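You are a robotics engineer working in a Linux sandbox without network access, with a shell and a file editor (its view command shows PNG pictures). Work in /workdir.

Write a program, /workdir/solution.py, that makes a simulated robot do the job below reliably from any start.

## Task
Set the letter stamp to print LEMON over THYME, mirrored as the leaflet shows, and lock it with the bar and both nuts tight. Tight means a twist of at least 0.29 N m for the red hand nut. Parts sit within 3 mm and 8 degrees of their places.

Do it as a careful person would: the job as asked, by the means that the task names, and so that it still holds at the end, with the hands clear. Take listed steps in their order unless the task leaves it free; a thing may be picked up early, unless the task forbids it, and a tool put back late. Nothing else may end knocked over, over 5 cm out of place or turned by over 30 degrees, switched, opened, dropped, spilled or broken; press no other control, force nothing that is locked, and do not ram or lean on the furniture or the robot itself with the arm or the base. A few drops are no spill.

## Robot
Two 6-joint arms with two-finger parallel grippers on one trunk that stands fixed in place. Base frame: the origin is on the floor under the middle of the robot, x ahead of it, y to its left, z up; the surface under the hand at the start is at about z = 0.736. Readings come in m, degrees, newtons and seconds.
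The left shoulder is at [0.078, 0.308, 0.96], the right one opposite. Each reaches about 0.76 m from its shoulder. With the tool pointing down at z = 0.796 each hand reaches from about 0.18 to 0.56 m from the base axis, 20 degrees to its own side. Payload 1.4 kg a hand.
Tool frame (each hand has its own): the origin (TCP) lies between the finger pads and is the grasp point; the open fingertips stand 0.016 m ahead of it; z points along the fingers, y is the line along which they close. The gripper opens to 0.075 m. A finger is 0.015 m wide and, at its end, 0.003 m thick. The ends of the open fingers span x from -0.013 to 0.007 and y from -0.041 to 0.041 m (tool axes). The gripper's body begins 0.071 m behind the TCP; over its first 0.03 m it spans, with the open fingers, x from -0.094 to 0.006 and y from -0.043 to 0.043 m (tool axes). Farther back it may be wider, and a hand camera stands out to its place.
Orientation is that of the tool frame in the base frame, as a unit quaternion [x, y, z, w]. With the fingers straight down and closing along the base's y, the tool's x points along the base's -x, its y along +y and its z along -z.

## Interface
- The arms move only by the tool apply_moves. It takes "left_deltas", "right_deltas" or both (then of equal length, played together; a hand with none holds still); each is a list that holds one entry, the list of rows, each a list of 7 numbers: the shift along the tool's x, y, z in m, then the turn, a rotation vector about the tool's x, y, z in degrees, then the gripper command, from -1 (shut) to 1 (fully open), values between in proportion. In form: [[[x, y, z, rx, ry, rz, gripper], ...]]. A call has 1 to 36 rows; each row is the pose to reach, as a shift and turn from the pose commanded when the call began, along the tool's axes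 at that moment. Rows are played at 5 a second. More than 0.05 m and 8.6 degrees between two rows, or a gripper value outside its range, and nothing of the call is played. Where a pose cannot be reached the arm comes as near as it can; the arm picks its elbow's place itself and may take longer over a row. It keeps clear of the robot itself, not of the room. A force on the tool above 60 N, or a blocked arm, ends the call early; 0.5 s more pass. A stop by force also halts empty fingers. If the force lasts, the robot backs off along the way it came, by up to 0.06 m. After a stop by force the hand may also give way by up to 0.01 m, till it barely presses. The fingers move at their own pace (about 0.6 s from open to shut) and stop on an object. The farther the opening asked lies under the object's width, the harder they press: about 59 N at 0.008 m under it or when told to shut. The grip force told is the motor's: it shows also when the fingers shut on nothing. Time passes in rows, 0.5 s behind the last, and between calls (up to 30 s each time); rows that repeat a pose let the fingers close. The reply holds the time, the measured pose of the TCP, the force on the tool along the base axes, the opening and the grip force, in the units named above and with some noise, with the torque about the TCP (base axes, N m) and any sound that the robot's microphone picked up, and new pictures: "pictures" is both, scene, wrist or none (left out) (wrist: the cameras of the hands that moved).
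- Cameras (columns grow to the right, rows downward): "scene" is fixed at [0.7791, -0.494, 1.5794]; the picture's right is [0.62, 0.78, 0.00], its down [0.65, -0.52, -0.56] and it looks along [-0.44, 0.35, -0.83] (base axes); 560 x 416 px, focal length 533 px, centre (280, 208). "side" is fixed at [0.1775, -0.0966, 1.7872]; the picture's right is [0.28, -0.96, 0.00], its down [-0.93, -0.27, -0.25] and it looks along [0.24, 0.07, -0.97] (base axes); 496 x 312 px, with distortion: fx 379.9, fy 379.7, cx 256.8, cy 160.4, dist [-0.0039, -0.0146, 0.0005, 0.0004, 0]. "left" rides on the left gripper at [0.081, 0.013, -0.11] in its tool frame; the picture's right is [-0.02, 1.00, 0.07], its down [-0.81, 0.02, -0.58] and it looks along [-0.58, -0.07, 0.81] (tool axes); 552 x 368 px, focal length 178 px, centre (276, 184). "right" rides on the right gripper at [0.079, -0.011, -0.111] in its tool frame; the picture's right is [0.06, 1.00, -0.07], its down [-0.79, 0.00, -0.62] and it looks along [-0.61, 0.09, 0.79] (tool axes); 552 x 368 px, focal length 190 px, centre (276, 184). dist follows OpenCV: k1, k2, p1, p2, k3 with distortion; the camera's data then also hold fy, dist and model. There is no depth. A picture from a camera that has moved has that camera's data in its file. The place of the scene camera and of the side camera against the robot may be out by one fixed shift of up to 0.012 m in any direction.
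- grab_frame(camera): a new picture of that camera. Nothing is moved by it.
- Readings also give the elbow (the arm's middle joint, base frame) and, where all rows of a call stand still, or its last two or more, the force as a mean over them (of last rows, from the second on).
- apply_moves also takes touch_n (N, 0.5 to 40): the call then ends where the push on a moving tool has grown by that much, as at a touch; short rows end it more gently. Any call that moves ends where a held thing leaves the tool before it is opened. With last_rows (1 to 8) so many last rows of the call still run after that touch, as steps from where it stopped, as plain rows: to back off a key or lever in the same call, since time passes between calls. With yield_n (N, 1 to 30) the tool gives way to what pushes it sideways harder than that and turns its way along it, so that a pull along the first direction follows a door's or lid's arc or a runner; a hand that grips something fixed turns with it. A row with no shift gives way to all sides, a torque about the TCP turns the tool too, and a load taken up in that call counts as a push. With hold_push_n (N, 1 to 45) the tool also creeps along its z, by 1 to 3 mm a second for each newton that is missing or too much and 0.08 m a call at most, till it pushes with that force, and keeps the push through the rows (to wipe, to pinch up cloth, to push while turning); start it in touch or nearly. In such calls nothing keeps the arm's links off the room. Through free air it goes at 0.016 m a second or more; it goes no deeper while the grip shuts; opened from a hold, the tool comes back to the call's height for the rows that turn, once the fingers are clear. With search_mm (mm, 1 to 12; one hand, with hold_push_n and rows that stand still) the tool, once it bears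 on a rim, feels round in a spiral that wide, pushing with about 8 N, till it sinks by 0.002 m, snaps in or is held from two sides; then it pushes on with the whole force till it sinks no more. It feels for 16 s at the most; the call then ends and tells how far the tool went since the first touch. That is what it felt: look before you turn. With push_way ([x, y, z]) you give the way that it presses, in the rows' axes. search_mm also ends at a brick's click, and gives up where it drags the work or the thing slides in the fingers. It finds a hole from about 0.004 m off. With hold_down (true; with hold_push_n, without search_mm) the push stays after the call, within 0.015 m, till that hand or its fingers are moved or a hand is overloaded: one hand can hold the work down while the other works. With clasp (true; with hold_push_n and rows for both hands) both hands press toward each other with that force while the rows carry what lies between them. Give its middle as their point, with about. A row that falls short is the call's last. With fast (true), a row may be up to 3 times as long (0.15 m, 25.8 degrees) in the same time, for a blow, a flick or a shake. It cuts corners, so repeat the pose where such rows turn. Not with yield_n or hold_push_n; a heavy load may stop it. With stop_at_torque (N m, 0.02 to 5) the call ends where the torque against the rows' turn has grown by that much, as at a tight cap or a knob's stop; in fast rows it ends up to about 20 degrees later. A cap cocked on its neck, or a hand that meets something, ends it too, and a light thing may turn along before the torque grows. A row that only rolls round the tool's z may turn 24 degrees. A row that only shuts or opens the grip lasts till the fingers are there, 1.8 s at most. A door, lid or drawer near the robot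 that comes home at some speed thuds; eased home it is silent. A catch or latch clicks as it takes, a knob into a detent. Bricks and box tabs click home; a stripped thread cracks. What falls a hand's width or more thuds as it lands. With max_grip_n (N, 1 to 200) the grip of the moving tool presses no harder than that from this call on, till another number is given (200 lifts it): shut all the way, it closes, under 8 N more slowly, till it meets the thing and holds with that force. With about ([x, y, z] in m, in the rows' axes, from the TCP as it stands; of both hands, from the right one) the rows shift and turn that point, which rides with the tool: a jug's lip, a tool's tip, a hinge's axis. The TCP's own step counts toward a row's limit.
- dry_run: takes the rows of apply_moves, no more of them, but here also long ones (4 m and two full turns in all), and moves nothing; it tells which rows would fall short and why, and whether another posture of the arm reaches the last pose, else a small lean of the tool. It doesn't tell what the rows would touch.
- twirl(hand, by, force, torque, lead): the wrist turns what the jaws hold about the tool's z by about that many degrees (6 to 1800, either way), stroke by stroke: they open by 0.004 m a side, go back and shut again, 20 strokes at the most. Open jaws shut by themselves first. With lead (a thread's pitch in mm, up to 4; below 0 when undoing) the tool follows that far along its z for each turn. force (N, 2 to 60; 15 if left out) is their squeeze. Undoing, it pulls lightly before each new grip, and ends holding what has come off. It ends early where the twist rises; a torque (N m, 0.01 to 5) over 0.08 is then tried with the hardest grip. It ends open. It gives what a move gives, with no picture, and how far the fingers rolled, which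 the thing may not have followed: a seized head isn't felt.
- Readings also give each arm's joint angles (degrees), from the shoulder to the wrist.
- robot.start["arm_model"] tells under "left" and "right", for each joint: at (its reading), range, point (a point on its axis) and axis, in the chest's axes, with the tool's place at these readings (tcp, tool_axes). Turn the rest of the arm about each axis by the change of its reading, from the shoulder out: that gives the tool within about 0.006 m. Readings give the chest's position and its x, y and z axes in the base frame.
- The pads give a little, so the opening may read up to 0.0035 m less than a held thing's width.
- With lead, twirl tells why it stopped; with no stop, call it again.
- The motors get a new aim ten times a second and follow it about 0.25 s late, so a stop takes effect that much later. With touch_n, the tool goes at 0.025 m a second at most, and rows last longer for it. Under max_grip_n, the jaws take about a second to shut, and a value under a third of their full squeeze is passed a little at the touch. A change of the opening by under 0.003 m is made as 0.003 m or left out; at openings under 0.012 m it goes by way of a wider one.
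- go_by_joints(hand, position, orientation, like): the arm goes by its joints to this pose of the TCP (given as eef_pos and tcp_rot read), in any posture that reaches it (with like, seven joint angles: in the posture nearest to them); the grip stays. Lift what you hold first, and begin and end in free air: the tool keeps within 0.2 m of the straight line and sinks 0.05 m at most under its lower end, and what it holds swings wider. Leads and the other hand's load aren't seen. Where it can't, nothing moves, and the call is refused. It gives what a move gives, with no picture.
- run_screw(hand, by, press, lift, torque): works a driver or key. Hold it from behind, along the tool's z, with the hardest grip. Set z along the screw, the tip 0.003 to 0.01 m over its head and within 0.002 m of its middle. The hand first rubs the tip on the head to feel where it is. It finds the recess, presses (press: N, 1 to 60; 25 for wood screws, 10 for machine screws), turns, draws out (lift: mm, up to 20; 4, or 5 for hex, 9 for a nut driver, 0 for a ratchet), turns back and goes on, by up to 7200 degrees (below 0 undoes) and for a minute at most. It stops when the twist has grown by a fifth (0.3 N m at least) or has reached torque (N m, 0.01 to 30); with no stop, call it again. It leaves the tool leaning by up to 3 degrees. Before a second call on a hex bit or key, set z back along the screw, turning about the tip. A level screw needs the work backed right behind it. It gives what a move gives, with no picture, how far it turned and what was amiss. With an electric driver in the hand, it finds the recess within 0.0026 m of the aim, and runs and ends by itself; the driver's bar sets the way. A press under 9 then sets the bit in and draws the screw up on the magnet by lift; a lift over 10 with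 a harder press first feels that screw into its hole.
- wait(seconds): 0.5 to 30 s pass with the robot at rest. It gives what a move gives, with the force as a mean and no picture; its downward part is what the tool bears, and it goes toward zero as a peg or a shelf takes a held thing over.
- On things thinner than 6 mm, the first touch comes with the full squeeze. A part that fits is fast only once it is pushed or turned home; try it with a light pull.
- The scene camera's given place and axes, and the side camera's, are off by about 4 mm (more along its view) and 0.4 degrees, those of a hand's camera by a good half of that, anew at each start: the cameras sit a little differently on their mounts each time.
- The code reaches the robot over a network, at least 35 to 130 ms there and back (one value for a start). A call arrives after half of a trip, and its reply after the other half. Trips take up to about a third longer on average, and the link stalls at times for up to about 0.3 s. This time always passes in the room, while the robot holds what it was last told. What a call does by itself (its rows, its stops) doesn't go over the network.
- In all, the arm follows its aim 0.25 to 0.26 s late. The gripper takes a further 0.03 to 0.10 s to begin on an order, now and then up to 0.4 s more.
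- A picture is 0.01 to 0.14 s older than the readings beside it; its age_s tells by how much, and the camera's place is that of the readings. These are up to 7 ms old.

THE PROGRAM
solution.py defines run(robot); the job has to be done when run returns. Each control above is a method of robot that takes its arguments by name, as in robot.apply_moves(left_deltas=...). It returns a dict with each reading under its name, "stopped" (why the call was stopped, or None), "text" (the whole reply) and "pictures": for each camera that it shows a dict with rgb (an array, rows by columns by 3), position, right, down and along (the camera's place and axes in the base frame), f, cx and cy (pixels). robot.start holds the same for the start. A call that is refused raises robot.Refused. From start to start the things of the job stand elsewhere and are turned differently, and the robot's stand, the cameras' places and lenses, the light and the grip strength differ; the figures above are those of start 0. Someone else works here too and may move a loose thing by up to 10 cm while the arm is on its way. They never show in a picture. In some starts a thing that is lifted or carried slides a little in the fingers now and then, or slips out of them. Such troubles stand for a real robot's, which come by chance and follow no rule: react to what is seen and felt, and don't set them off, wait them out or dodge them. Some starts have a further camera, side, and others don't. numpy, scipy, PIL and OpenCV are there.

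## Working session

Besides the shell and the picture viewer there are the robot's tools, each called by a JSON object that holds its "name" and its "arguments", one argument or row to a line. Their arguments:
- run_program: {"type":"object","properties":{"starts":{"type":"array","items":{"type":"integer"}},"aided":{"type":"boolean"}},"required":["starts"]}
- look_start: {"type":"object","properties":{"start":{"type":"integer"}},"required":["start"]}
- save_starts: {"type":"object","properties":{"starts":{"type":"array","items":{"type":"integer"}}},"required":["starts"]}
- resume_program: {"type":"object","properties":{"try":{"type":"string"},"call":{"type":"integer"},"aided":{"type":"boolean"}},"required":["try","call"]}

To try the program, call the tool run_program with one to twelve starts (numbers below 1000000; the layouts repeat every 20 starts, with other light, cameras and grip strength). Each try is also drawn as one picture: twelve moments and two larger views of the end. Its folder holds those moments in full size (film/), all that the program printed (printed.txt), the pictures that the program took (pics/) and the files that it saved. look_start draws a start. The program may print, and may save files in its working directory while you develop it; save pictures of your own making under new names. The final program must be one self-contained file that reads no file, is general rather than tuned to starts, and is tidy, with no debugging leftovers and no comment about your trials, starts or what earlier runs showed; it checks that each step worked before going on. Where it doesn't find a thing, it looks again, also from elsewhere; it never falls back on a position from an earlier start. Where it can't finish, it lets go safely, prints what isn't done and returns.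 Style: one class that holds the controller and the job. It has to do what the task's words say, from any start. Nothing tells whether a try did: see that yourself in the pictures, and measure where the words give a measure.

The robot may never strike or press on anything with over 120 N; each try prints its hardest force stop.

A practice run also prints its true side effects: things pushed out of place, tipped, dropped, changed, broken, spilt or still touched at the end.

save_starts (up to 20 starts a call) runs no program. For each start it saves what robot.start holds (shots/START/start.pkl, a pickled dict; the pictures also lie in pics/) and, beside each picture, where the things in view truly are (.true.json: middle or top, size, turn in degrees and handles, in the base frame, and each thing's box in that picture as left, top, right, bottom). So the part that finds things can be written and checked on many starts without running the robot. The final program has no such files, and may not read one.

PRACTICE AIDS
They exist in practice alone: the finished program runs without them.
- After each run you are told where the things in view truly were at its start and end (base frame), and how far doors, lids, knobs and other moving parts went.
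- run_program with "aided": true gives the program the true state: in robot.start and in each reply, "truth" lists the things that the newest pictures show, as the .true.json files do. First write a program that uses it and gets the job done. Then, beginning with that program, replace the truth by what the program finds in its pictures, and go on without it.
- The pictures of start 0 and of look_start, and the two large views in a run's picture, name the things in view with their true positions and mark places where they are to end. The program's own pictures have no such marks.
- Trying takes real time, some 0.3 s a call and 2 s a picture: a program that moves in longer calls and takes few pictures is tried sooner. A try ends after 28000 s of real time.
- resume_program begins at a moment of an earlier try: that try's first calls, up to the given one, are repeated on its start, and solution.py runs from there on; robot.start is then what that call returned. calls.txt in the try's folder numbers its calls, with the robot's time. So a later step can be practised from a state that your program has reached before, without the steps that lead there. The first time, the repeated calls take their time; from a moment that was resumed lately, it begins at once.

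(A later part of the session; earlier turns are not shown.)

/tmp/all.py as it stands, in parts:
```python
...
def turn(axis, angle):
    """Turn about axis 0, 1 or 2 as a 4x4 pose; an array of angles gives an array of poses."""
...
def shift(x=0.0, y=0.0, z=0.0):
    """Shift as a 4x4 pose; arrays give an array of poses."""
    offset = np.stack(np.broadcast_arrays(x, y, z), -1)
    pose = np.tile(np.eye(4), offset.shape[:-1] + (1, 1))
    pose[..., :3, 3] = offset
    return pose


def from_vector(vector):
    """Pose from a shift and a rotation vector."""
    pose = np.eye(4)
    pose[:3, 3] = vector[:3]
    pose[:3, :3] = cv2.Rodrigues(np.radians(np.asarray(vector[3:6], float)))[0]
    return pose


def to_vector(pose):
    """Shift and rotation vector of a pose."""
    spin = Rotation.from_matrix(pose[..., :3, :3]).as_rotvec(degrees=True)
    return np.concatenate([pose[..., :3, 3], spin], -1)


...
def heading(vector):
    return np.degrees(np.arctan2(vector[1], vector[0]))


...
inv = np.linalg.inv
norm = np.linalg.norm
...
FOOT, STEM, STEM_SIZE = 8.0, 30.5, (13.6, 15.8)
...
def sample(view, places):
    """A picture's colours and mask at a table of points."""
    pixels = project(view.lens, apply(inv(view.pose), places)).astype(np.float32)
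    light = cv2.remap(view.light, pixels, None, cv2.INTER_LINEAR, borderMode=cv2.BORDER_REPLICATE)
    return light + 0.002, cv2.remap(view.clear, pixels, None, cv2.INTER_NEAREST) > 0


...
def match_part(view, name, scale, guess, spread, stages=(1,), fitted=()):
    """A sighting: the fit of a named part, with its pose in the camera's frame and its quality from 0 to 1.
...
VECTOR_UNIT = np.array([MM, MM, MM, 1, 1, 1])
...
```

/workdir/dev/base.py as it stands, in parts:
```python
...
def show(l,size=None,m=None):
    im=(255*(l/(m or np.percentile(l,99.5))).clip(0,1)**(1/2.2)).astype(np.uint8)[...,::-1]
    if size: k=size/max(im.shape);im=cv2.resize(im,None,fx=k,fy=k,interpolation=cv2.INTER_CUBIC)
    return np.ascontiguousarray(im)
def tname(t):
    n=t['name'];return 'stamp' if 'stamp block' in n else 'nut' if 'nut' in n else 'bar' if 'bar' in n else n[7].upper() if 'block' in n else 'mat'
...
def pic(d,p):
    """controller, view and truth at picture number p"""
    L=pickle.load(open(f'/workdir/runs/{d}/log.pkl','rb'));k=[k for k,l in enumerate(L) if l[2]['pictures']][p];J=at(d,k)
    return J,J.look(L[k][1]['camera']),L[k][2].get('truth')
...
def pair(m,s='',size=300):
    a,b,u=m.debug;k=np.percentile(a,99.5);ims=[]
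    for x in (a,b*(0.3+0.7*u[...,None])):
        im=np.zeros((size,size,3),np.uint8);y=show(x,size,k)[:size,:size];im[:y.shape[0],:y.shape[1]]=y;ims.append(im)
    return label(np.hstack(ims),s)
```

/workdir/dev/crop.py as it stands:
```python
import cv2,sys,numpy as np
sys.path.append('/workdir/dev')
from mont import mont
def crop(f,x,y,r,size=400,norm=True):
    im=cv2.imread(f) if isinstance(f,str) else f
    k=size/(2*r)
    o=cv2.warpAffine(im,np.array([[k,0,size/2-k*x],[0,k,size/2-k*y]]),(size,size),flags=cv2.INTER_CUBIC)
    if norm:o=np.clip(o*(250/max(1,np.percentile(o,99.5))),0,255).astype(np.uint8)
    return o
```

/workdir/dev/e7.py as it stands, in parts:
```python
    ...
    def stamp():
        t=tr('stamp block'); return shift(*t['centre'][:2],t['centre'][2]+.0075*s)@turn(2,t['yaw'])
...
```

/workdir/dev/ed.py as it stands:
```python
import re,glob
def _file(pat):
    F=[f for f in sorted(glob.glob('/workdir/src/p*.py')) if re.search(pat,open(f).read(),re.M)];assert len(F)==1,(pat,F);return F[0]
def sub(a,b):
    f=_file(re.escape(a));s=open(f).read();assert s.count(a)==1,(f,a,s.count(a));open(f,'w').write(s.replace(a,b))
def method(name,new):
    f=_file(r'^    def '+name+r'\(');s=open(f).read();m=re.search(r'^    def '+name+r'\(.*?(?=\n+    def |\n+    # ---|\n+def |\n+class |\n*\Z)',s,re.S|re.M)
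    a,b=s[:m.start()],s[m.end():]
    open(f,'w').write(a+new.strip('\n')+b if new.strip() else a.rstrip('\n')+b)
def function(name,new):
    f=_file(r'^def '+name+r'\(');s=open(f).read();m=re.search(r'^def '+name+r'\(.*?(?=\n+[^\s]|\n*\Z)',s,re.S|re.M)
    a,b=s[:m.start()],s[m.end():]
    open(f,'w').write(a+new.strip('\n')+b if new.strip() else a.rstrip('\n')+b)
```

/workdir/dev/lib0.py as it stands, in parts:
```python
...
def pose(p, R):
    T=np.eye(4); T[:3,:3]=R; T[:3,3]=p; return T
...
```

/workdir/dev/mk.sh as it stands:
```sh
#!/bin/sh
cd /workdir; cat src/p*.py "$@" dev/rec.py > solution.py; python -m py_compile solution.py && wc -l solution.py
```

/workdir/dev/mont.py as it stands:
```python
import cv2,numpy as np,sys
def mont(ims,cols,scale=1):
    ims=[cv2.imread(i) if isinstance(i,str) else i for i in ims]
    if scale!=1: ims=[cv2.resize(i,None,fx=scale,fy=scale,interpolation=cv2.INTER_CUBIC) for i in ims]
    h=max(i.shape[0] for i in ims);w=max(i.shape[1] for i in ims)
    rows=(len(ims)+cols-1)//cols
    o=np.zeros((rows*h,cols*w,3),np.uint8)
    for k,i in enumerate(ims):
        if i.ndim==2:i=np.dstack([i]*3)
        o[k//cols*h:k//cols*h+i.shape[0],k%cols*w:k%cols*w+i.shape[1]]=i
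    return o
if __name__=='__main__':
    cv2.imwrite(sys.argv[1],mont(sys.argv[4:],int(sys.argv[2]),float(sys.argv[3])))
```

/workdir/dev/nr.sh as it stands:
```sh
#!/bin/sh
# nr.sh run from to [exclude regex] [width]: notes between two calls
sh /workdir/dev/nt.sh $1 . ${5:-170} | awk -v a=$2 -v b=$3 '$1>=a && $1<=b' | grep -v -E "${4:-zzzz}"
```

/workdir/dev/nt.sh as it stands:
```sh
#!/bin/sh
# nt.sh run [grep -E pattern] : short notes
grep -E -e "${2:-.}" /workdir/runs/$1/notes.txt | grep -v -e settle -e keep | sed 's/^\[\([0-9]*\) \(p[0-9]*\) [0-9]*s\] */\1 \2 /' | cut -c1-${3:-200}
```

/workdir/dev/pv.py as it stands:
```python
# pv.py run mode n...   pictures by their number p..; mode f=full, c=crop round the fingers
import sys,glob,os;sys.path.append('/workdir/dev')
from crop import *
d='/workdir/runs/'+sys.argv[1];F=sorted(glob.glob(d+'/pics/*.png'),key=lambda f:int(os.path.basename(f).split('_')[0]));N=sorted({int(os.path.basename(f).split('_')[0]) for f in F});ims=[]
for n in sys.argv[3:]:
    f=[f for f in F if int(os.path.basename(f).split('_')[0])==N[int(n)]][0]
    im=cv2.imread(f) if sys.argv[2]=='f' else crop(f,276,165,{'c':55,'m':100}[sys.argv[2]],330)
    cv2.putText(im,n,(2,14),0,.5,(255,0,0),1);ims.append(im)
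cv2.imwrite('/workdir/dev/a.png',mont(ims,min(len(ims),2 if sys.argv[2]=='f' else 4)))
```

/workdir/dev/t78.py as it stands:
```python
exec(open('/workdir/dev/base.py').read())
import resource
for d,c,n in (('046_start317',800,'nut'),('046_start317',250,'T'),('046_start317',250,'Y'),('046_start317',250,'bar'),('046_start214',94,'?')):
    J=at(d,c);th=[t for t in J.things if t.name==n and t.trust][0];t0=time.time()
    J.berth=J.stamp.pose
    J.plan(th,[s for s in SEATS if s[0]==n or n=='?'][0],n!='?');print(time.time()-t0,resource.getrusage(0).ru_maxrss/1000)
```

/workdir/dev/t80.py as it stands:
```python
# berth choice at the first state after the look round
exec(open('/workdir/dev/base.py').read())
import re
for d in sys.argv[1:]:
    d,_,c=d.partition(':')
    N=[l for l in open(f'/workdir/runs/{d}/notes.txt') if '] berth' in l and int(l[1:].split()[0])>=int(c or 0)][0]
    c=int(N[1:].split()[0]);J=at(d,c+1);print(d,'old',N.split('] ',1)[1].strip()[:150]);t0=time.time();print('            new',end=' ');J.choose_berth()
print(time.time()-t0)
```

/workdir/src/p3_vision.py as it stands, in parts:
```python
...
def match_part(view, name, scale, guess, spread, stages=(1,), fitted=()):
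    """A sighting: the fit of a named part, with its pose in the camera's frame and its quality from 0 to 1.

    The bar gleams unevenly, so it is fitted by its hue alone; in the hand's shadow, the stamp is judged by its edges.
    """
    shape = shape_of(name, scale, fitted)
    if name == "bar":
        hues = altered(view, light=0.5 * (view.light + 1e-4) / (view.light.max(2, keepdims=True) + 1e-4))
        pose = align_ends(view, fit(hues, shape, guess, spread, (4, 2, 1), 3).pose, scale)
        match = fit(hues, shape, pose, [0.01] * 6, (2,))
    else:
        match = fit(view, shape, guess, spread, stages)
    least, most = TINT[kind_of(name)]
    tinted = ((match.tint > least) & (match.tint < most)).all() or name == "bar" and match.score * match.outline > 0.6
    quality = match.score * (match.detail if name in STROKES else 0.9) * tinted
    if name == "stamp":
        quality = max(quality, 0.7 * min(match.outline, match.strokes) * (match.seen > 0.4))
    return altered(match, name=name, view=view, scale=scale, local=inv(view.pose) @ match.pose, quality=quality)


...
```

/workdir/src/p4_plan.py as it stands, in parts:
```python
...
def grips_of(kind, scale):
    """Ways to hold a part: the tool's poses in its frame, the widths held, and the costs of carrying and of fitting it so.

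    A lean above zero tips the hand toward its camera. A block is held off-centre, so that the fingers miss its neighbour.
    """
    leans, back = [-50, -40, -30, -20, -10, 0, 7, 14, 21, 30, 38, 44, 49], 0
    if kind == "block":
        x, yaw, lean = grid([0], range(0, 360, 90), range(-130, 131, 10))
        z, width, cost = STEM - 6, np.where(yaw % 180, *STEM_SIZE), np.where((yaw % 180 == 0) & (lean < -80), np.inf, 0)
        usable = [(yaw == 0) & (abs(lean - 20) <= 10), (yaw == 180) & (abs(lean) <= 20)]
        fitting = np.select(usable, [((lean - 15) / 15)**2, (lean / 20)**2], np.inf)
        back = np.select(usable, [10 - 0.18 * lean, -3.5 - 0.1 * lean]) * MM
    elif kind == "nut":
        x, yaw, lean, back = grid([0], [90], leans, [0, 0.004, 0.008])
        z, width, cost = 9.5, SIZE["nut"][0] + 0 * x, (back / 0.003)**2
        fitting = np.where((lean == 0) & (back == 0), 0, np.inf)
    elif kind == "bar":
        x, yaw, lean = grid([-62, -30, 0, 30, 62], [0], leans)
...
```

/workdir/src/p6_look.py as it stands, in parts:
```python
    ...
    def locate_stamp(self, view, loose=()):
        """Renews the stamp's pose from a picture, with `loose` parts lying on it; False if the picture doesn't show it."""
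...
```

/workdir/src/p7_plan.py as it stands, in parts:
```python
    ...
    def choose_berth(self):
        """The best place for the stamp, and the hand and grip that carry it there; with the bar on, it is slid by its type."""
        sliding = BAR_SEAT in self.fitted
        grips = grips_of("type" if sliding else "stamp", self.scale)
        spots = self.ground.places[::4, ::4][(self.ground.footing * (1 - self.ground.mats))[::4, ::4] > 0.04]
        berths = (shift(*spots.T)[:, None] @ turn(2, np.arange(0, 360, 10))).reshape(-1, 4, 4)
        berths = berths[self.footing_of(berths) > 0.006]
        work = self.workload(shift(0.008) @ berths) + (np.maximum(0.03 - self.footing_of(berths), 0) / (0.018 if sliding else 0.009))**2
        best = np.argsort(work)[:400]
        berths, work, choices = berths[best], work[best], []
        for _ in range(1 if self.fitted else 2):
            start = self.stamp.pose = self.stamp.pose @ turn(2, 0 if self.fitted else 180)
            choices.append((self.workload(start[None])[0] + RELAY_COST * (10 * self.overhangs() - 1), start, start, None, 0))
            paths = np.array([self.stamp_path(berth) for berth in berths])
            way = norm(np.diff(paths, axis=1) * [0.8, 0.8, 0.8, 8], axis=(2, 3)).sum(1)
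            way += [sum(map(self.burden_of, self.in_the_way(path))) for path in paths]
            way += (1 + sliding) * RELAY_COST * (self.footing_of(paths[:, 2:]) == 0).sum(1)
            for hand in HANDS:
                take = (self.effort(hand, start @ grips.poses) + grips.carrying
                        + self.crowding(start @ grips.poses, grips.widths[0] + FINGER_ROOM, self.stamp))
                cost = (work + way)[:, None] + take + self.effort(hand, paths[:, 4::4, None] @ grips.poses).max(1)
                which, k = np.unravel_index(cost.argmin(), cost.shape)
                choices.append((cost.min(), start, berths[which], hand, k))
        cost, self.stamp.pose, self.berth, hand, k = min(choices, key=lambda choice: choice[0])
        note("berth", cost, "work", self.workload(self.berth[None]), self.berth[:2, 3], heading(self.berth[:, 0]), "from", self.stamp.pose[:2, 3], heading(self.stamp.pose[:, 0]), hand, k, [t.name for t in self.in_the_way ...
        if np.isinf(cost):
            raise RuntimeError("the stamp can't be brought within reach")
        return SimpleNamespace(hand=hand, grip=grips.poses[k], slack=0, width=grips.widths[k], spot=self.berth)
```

```bash
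cd /workdir; cat > /tmp/e.py <<'E'
exec(open('/workdir/dev/ed.py').read())
sub('''            way = norm(to_vector(inv(paths[:, :-1]) @ paths[:, 1:]) * [8, 8, 8, 0, 0, 0.02], axis=2).sum(1)
''','''            way = norm(np.diff(paths, axis=1) * [0.8, 0.8, 0.8, 8], axis=(2, 3)).sum(1)
''')
E
python3 /tmp/e.py; sh dev/mk.sh; python3 dev/t80.py 045_start112 046_start301:568 046_start317 046_start317:600 046_start317:688 046_start302 046_start303 046_start306 046_start314 045_start109 045_start100
```

```text
2213 solution.py
045_start112 old berth 17.42 work [13.6] [0.4 -0.08] -80 from [0.52 0.03] -91.98 left 46 [bar]
            new berth 18.28 work [11.59] [0.41, 0.06] 70.0 from [0.52, 0.03] 88.02 left 319 ['bar', 'E'] 36.0
046_start301 old berth 4.24 work [1.6] [0.42 -0.01] 110 from [0.54 -0.13] 88.84 right 136 []
            new berth 5.11 work [2.36] [0.45, -0.06] 120.0 from [0.54, -0.13] 88.84 right 136 [] 16.49
046_start317 old berth 25.95 work [12.9] [0.53 -0.21] 80 from [0.65 -0.18] 116.71 right 321 [bar O L N]
            new berth 25.94 work [12.92] [0.53, -0.21] 80.0 from [0.65, -0.18] 116.71 right 321 ['bar', 'O', 'L', 'N'] 20.0
046_start317 old berth 13.74 work [13.2] [0.5 -0.19] 90 from [0.54 -0.22] 74.54 right 136 []
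            new berth 13.74 work [13.15] [0.5, -0.19] 90.0 from [0.54, -0.22] 74.54 right 136 [] 32.0
046_start317 old berth 12.04 work [3.9] [0.47 0] 90 from [0.5 -0.2] 89.53 right 7 []
            new berth 12.04 work [3.87] [0.47, 0.0] 90.0 from [0.5, -0.2] 89.53 right 7 [] 8.94
046_start302 old berth 16.28 work [11.2] [0.44 0.03] -110 from [0.58 0.15] 174.55 left 227 [bar]
            new berth 16.27 work [11.24] [0.44, 0.03] -110.0 from [0.58, 0.15] 174.55 left 227 ['bar'] 0.0
046_start303 old berth 13.59 work [17.6] [0.53 -0.19] 9.55 from [0.53 -0.19] 9.55 None 0 []
            new berth 13.59 work [17.59] [0.53, -0.19] 9.55 from [0.53, -0.19] 9.55 None 0 [] 24.0
046_start306 old berth 22.74 work [12.5] [0.41 -0.07] -70 from [0.54 -0.03] 7.62 right 44 [bar M ?]
            new berth 22.72 work [12.51] [0.41, -0.07] -70.0 from [0.54, -0.03] 7.62 right 44 ['bar', 'M', '?'] 35.78
046_start314 old berth 10.79 work [14.8] [0.55 -0.13] 17.6 from [0.55 -0.13] 17.6 None 0 []
            new berth 10.79 work [14.79] [0.55, -0.13] 17.6 from [0.55, -0.13] 17.6 None 0 ['bar'] 0.0
045_start109 old berth 17.07 work [10.9] [0.43 0.01] 60 from [0.55 0.04] -5.34 left 136 [bar]
            new berth 17.14 work [10.92] [0.43, 0.01] 60.0 from [0.55, 0.04] -5.34 left 136 ['bar'] 21.54
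045_start100 old berth 10.01 work [5.4] [0.37 -0.11] -70 from [0.44 -0.17] 13.68 right 44 [L]
            new berth 9.99 work [5.37] [0.37, -0.11] -70.0 from [0.44, -0.17] 13.68 right 44 ['L'] 8.0
16.310291290283203
```

```bash
cd /workdir; grep -B4 DROPPED runs/0[34]*/notes.txt | grep -v -E "settle|keep|SETBACK" | cut -c6-130 | tail -60; ls runs | grep -c -E '^0(3[5-9]|4)'
```

```text
032_start4/notes.txt-[821 p208 1244s]   grip 16.9 17 50.1 [1.2 0 0.5]
032_start4/notes.txt:[822 p208 1246s] DROPPED bar

032_start4/notes.txt-[1070 p265 1615s]   stamp [0.52 0.52 0.52] 0.99 [0.52 0.74 -0.95 0.16 -0.65 0.07]
032_start4/notes.txt-[1072 p265 1620s]   grip 48.4 50.16 50.3 [0.99 0 0.38]
032_start4/notes.txt:[1073 p265 1624s] DROPPED stamp

038_start10/notes.txt-[551 p145 962s]   confirm bar [0.85 0.85] 0.95 0 1 [-0.1 -0.71 0.09 0 0.02 -0.23]
038_start10/notes.txt-[553 p145 964s]   grip 15.1 15.7 58 [1.7 0 1.6]
038_start10/notes.txt:[554 p145 967s] DROPPED bar

040_start18/notes.txt-[259 p84 448s]   stamp [0.58 0.58] 0.87 [3.7 3.1 0.04 -0.13 -0.85 -0.13]
040_start18/notes.txt:[262 p84 453s] DROPPED N

042_start116/notes.txt-[392 p108 644s]   stamp [0.59 0.6] 0.82 [2.7 1.6 1.9 0.27 -0.41 0.16]
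042_start116/notes.txt:[395 p108 649s] DROPPED N

043_start107/notes.txt-[612 p163 933s]   confirm bar [0.36 0.4] 0.44 0 0.99 [-11 1.2 -1.3 -0.03 0.02 0.05]
043_start107/notes.txt-[614 p163 935s]   grip 15.5 16.07 57.2 [0.34 0 0.99]
043_start107/notes.txt:[615 p163 938s] DROPPED bar

045_start115/notes.txt-[79 p38 141s]   grip 14.8 15.33 50.6 [-0.04 0 0.66]
045_start115/notes.txt-[81 p39 143s]   load 0.8 [1.2 -0.47 0.22 0.02 0.12 -0.09] 0 0.85
045_start115/notes.txt:[82 p39 146s] DROPPED bar

046_start301/notes.txt-[577 p158 914s]   touch 1.01 pressed 6.01 [-8.8 -2.3 10]
046_start301/notes.txt-[579 p158 916s]   grip 4.8 4.89 54.2 [2 0 2.8]
046_start301/notes.txt:[580 p158 920s] DROPPED stamp

046_start317/notes.txt-[174 p64 339s]   touch 4.1 pressed 9.1 [-11 -3.2 7.5]
046_start317/notes.txt-[176 p64 342s]   grip 5.3 5.16 56 [1.2 0 -2.1]
046_start317/notes.txt:[177 p64 347s] DROPPED stamp
64
```

```bash
cd /workdir; sh dev/nr.sh 042_start116 388 430 "settle" 170 | head -24;  sh dev/nr.sh 040_start18 255 290 "settle" 170 | head -20
```

```text
388 p106 stamp [0.65] 1 [1.5 1.1 0.4 0.04 0.68 -0.07]
388 p106 letter not read 70
390 p107 stamp [0.75 0.75] 0.99 [0.14 -3.4 -0.86 -0.42 -0.08 -0.32]
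390 p107 letter not read -70
392 p108 stamp [0.59 0.6] 0.82 [2.7 1.6 1.9 0.27 -0.41 0.16]
395 p108 SETBACK a part was not in its seat
395 p108 DROPPED N
398 p109 near N 0.02 []
398 p109 near N 0.14 []
400 p110 near N 0.02 []
400 p110 near N 0.14 []
402 p111 near Y 0.02 [[Y 0.87]]
402 p111 at (-4,-6,1;0)
404 p112 near E 0.02 [[E 0.69]]
404 p112 at (-6,-7,1;-1)
407 p113 near A 0.02 [[A 0.79]]
407 p113 at (-4,-1,1;-0)
409 p114 near R 0.02 []
409 p114 near R 0.14 []
411 p115 near R 0.02 [[R 0.57]]
411 p115 at (-4,-1,1;0)
413 p116 near R 0.02 [[R 0.53]]
413 p116 at (-5,-3,1;-0)
416 p117 near ? 0.02 []
255 p82 stamp [0.63 0.63] 0.95 [-0.75 -0.61 2.9 -0.08 0.01 -0.38]
255 p82 letter not read 70
257 p83 stamp [0.62 0.62] 1 [0.15 -1.4 2.1 -0.1 -0.78 0.2]
257 p83 letter not read -70
259 p84 stamp [0.58 0.58] 0.87 [3.7 3.1 0.04 -0.13 -0.85 -0.13]
262 p84 SETBACK a part was not in its seat
262 p84 DROPPED N
265 p85 near N 0.02 []
265 p85 near N 0.14 []
267 p86 near N 0.02 []
267 p86 near N 0.14 []
270 p87 near E 0.02 [[E 0.64]]
270 p87 at (-6,-1,10;-1)
273 p88 near Y 0.02 [[Y 0.74]]
273 p88 at (-7,-1,10;1)
276 p89 near A 0.02 [[A 0.79]]
276 p89 at (-5,-1,7;0)
278 p90 near R 0.02 [[R 0.62]]
278 p90 at (-3,1,6;0)
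281 p91 near ? 0.02 []
```

```bash
cd /workdir; sh dev/nr.sh 042_start116 355 387 "settle" 170 | tail -22;  sh dev/nr.sh 040_start18 225 253 "settle" 170 | tail -16; python3 dev/pv.py 042_start116 m 102 103 104 105; cp dev/a.png dev/b.png; python3 dev/pv.py 040_start18 m 78 79 80 81; python3 -c "
import cv2,numpy as np
cv2.imwrite('dev/a.png',np.vstack([cv2.imread('dev/b.png'),cv2.imread('dev/a.png')]))"
```

```text
355 p100 load 0.62 [-0.38 -0.12 0.06 -0 -0.01 -0] 0.77 0.34
355 p100 stamp [0.71 0.72] 0.74 [3.1 -0.13 1.7 0.26 -0.43 -0.31]
358 p100 touch -3.69 pressed 1.31 [2.2 0 5]
359 p100 touch -3.67 pressed 5.33 [2.6 2.3 13.2]
361 p101 stamp [0.51 0.63] 0.73 [5.6 -2.8 2.5 0.13 -0.31 -0.72]
366 p101 insert 1 11.26 [-0.02 -3.5 8 -0.92 -0.12 0.23] [-1.8 0.3 30.2] attempt 0
369 p102 load 0.57 [0.73 -0.18 0.05 -0.01 -0 0] 0.69 0.15
369 p102 stamp [0.43 0.73] 0.74 [9.2 0.24 0.74 0.1 -0.16 -0.85]
372 p102 touch 16.25 pressed 21.25 [-8.9 -1 35.7]
374 p103 stamp [0.56 0.63] 0.76 [4.3 1.3 2.7 0.11 -0.26 -0.14]
378 p103 insert -1 -5.85 [-2.8 -0.51 -6 0.14 0.74 -0.3] [0.5 0.7 -1.5] attempt 1
384 p104 stamp [0.63 0.63] 0.98 [0.08 -0.56 1.1 0.46 -0.15 -0.38]
384 p104 letter not read None
386 p105 stamp [0.74 0.75] 1 [-3.7 0.54 -0.1 -0.13 0.75 0.29]
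386 p105 letter not read 0
225 p74 confirm N [0.67 0.68] 0.72 0.94 1 [-0.81 1.3 0 0 0 1.1]
227 p75 confirm N [0.79 0.79] 0.84 0.94 1 [-0.69 0.45 -0.01 0 -0 -0.44]
230 p75 touch 2.67 pressed 7.67 [5.2 -0.9 11.9]
232 p76 confirm N [0.48 0.79] 0.83 0.95 1 [-1.5 -3 -0.16 0 0 -0.02]
234 p76 grip 14 14.68 55.7 [1.2 0 -0.62]
236 p77 load 0.73 [1.8 0.01 0.19 0 -0.02 0] 0.93 0.66
238 p78 load 0.4 [-0.12 -0.23 0.14 -0 -0.01 0] 0.94 0.49
238 p78 stamp [0.72 0.72] 0.85 [0.27 2.1 -0.16 0.23 -0.74 -0.06]
240 p78 touch 19.01 pressed 24.01 [-0.6 -4 29.1]
242 p79 stamp [0.4 0.58] 0.8 [11.2 -8.3 -3.3 0.27 -0.22 -0.18]
245 p79 insert 1 -5.44 [-0.66 -0.48 -5.6 -0 0.25 0.09] [-8.7 -2.8 0.6] attempt 0
251 p80 stamp [0.56 0.56] 0.99 [0.55 -2.7 -0.72 0.02 -0.43 0.14]
251 p80 letter not read None
253 p81 stamp [0.63 0.63] 0.99 [-0.4 -0.7 0.79 -0.32 -0.36 0.37]
253 p81 letter not read 0
```

View /workdir/dev/a.png

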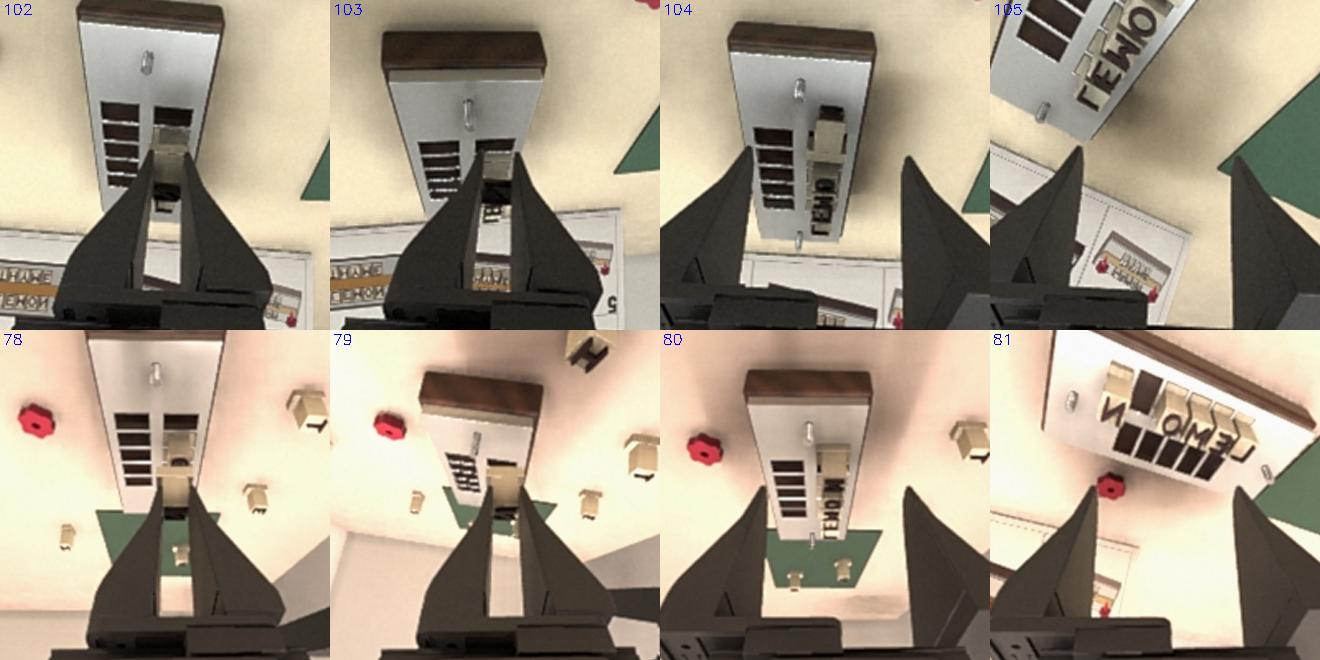

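```bash
cd /workdir; sh dev/nr.sh 046_start314 94 150 "settle|berth|near" 150 | head -36; echo; sh dev/nr.sh 046_start303 955 975 "settle" 150; echo; sh dev/nr.sh 046_start317 470 486 "settle" 150; echo; sh dev/nt.sh 046_start303 'plan nut|rake' 120;  sh dev/nr.sh 046_start306 460 534 "settle|touch|near|confirm|load" 150
```

```text
94 p46 confirm ? [0.67 0.68] 0.75 0 1 [0.04 -0.98 -0.49 0.13 0 0.01]
96 p47 confirm ? [0.17 0.5] 0.55 0 1 [1.4 -0.39 -4.6 0.03 -0 0.02]
99 p47 touch -2.24 pressed 2.76 [-5.5 1 5.8]
100 p47 touch -2.17 pressed 6.83 [-0.8 -1.9 9.5]
102 p48 confirm ? [0.32 0.55] 0.61 0 0.88 [3.6 -8.6 -7.9 0.05 -0 0.02]
106 p48 grip 21.7 14.87 51.3 [5.8 0 1.3]
108 p48 SETBACK the grip missed
111 p49 at (!L -3,-1,1;-28;T90)
114 p50 at (!L -3,1,1;-16;T90)
114 p50 plan ? left cost 13.81 take 3.06 grip 26 slack 0 tilt 39.95 [0.33 0.2]
116 p51 confirm ? [0.67 0.66] 0.74 0 1 [0.12 0.47 -2.6 -0.09 0 -0]
118 p52 confirm ? [0.24 0.56] 0.63 0 1 [1.1 -2.3 -3.7 0.08 -0 0.03]
121 p52 touch -1.87 pressed 3.13 [8.3 -3.1 3.2]
123 p53 confirm ? [0.55] 0.61 0 0.97 [0.14 -0.42 -0.33 -0.01 -0 -0]
126 p53 grip 21.4 14.87 51.3 [1 0 1.4]
128 p53 SETBACK the grip missed
131 p54 at (!L -4,-3,1;-5;T90)
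131 p54 plan ? left cost 17.61 take 6.75 grip 26 slack 0 tilt 39.97 [0.33 0.21]
134 p55 confirm ? [0.7 0.68] 0.77 0 1 [0.08 1.2 -1.2 0 0 0]
136 p56 confirm ? [0.54 0.52] 0.6 0 1 [0.27 0.57 -0.78 0.1 -0.01 0.03]
139 p56 touch -3.32 pressed 1.68 [-14.4 3.1 5.4]
140 p56 touch -3.67 pressed 5.33 [-14.4 1.5 8.9]
142 p57 confirm ? [0.52 0.35] 0.58 0 0.93 [0.32 -0.25 -0.7 -0.03 -0 -0.02]
144 p57 grip 14.3 14.87 50.7 [1.5 0 2.3]
146 p58 load 0.9 [-0.76 -0.51 0.01 -0.01 -0.01 0] 0 0.95
148 p59 load 0.81 [0.2 -0.03 -0.01 -0.01 -0.01 0.03] 0 0.84
150 p59 touch -2.22 pressed 2.78 [-1.6 0.3 9.5]

956 p252 restated None [-0.48 -0.16 3.2 0.12 0.18 -0.5]
958 p253 near nut 0.02 [[nut 0.77]]
958 p253 at (-6,10,5;1)
958 p253 plan nut left cost 5.31 take 0.75 grip 33 slack 0 tilt 43.99 [0.34 0.04]
961 p254 confirm nut [0.19 0.68] 0.76 0.96 1 [1.8 -8.2 -1.2 -0.01 -0.01 0.04]
963 p255 confirm nut [0 0.6] 0.67 0.76 1 [-2.1 -5.4 -2.3 -0 0.01 -0.01]
966 p255 touch -1.15 pressed 3.85 [2.1 -0.6 2.1]
968 p256 confirm nut [0 0] 0.46 0.35 1 [0.45 0.41 0.24 0 0 0]
972 p256 grip 0 24.63 31.4 [-4.3 0 -0.84]
973 p256 SETBACK the grip missed

471 p135 near Y 0.02 [[Y 0.6]]
471 p135 at (4,4,-3;-0)
471 p135 plan Y right cost 14.27 take 9.99 grip 12 slack -20 tilt 9.99 [0.47 -0.04]
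473 p136 confirm Y [0.74 0.75] 0.81 0.92 1 [-1.8 0.28 0 0 0 0.75]
475 p137 confirm Y [0.66 0.66] 0.77 0.86 1 [-0.17 0.29 -0 0 0 0.99]
478 p137 touch 1.9 pressed 6.9 [8.5 -5 8.2]
480 p138 confirm Y [0.62 0.62] 0.68 0.9 0.65 [0.23 -0.61 -0 0 -0 0.54]
482 p138 grip 19.2 16.29 55.6 [0.38 0 1.3]
484 p138 SETBACK the grip missed

675 p181 plan nut left cost 0.22 take 0.07 grip 15 slack 0 tilt 0 direct
958 p253 plan nut left cost 5.31 take 0.75 grip 33 slack 0 tilt 43.99 [0.34 0.04]
979 p258 plan nut left cost 7.79 take 3.23 grip 33 slack 0 tilt 43.98 [0.34 0.04]
1007 p264 plan nut right cost 0 take 0 grip 15 slack 0 tilt 0.29 direct
468 p129 plan H right cost 0.09 take 0 grip 67 slack 0 tilt 0.28 direct
480 p132 grip 15.9 16.6 52 [0.46 0 0.28]
484 p134 stamp [0.54 0.54 0.67] 1 [-58.3 -182.2 4.7 0.98 -1.5 -117.2]
484 p134 SETBACK the stamp was not in its place
495 p136 berth 7.52 work [5.6] [0.41 -0.01] -60 from [0.22 -0.07] -7.64 right 226 []
497 p137 SETBACK the place was not free
497 p137 berth 19.92 work [10.8] [0.54 -0.09] -70 from [0.22 -0.07] -7.64 right 228 [H]
497 p137 plan H right cost 52.04 take 0 grip 67 slack 0 tilt 0.35 [0.41 0.09]
497 p137 berth 20.1 work [14.2] [0.36 0.17] 100 from [0.22 -0.07] -7.64 left 317 [M]
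500 p138 at (-6,1,-0;0)
500 p138 berth 20.1 work [14.2] [0.36 0.17] 100 from [0.22 -0.07] -7.64 left 317 [M]
500 p138 plan M left cost 4.14 take 0 grip 13 slack 0 tilt 0 [0.49 0.23]
511 p141 grip 15.9 16.6 51.5 [-0.65 0 0.18]
525 p144 berth 17.3 work [14.2] [0.36 0.17] 100 from [0.22 -0.07] -7.64 left 317 []
529 p146 stamp [0.14 0.24] 0.86 [112.9 -14.2 7.9 1.5 0.51 -56.2]
532 p147 stamp [0 0.76] 0.96 [185.6 23 2.2 -0.82 -0.22 -62.6]
532 p147 SETBACK the stamp was not in its place
532 p147 plan H right cost 2.76 take 0.03 grip 66 slack 0 tilt 9.74 direct
```

```bash
cd /workdir; cat > dev/t81.py <<'E'
exec(open('/workdir/dev/base.py').read())
J,v,t=pic('046_start306',134)
guess = shift(*J.stamp.pose[:2, 3], J.table) @ turn(2, heading(J.stamp.pose[:, 0]))
F=[match_part(v, "stamp", J.scale, guess, [8, 8, 2, 0.4, 0.4, 4], (2, 1), J.fitted),match_part(v, "stamp", J.scale, guess@from_vector(np.array([-58.3,-182.2,4.7,0.98,-1.5,-117.2])*VECTOR_UNIT), [8, 8, 2, 0.4, 0.4, 4], (2, 1), J.fitted)]
for m in F: print(m.quality,m.score,m.outline,m.strokes,m.detail,m.seen,m.tint)
cv2.imwrite('/workdir/dev/a.png',mont([cv2.resize(show(v.light),(600,300))]+[pair(m) for m in F],2))
E
python3 dev/t81.py
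```

```text
0.535336685180664 0.5439006142149058 0.7727368474006653 0.7647666931152344 0.9065598845481873 0.8777301220719235 [ 0.04 -0.1 ]
0.621763131045745 0.6908479233841611 0.30102601647377014 0.12978129088878632 0.42324742674827576 1.0 [ 0.1  -0.37]
```

View /workdir/dev/a.png

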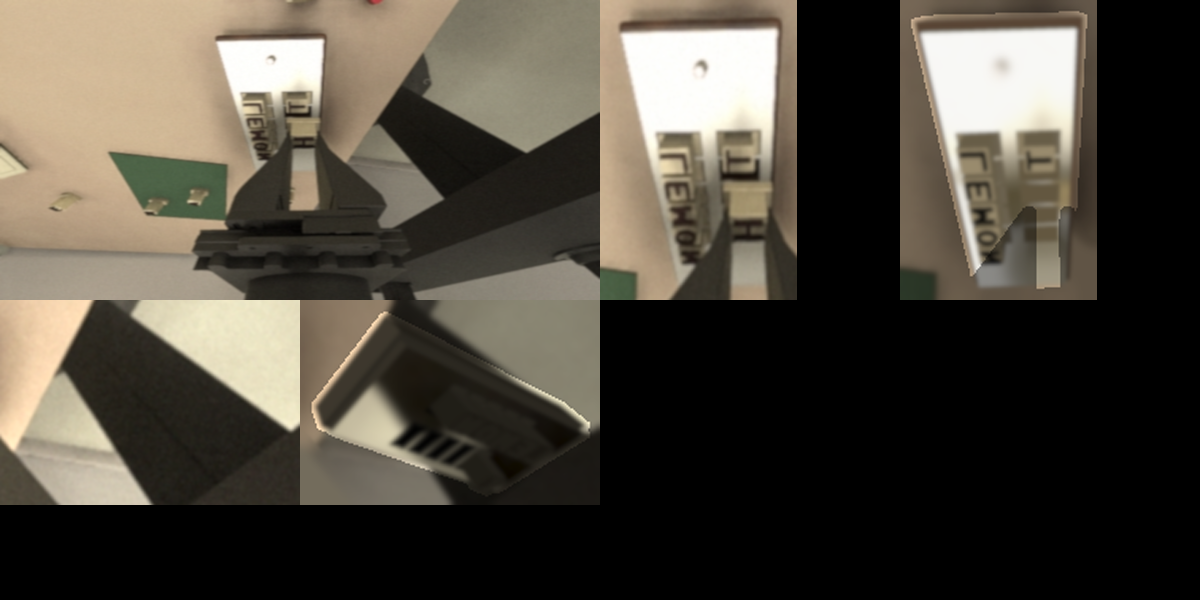

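```bash
cd /workdir; cat > dev/t82.py <<'E'
exec(open('/workdir/dev/base.py').read())
import re,random
QUIET=True;random.seed(1);A=[]
_m=match_part;G=[]
def match_part(*a,**k):
    m=_m(*a,**k);G.append(m);return m
for d in sys.argv[1:]:
    P=[int(l.split()[1][1:]) for l in open(f'/workdir/runs/{d}/notes.txt') if ']   stamp' in l]
    for p in random.sample(P,8):
        J,v,t=pic(d,p);G.clear()
        if J.locate_stamp(v):
            m=max(G,key=lambda m:m.quality);s=[x for x in t if tname(x)=='stamp']
            A.append((m.quality,m.score,m.outline,m.strokes,norm(m.pose[:2,3]-s[0]['centre'][:2])*1000 if s else 0))
            if m.strokes<0.45: print(d,p,np.array(A[-1]))
print(len(A),np.percentile(A,[0,2,10,50,100],axis=0))
E
python3 dev/t82.py $(ls runs | grep ^046) > /tmp/a & python3 dev/t82.py $(ls runs | grep ^045 | grep -v 214) > /tmp/b; wait; cat /tmp/a /tmp/b
```

```text
94 [[0.44 0.36 0.56 0.65 0.29]
 [0.45 0.41 0.59 0.66 0.67]
 [0.53 0.48 0.68 0.74 1.61]
 [0.61 0.68 0.81 0.83 3.37]
 [0.85 0.94 0.96 0.96 9.98]]
88 [[0.45 0.35 0.59 0.57 0.45]
 [0.49 0.37 0.61 0.7  1.05]
 [0.53 0.53 0.71 0.77 1.93]
 [0.63 0.69 0.81 0.84 4.04]
 [0.8  0.89 0.94 0.95 8.92]]
```

```bash
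cd /workdir; cat > /tmp/e.py <<'E'
exec(open('/workdir/dev/ed.py').read())
sub('''        quality = max(quality, 0.7 * min(match.outline, match.strokes) * (match.seen > 0.4))''','''        quality = max(quality * min(2 * match.strokes, 1), 0.7 * min(match.outline, match.strokes) * (match.seen > 0.4))''')
sub('''        z, width, cost = STEM - 6, np.where(yaw % 180, *STEM_SIZE), np.where((yaw % 180 == 0) & (lean < -80), np.inf, 0)
''','''        z, width = STEM - 6 + 0.15 * np.maximum(lean - 110, 0), np.where(yaw % 180, *STEM_SIZE)
        cost = np.where((yaw % 180 == 0) & (lean < -80), np.inf, 0)
''')
E
python3 /tmp/e.py; sh dev/mk.sh; python3 dev/t78.py 2>&1 | tail -3
```

```text
2214 solution.py
0.0811305046081543 310.032
plan ? right cost 11.48 take 4.7 grip 35 slack 0 tilt 49.48 [0.53, -0.34]
13.756875991821289 315.28
```

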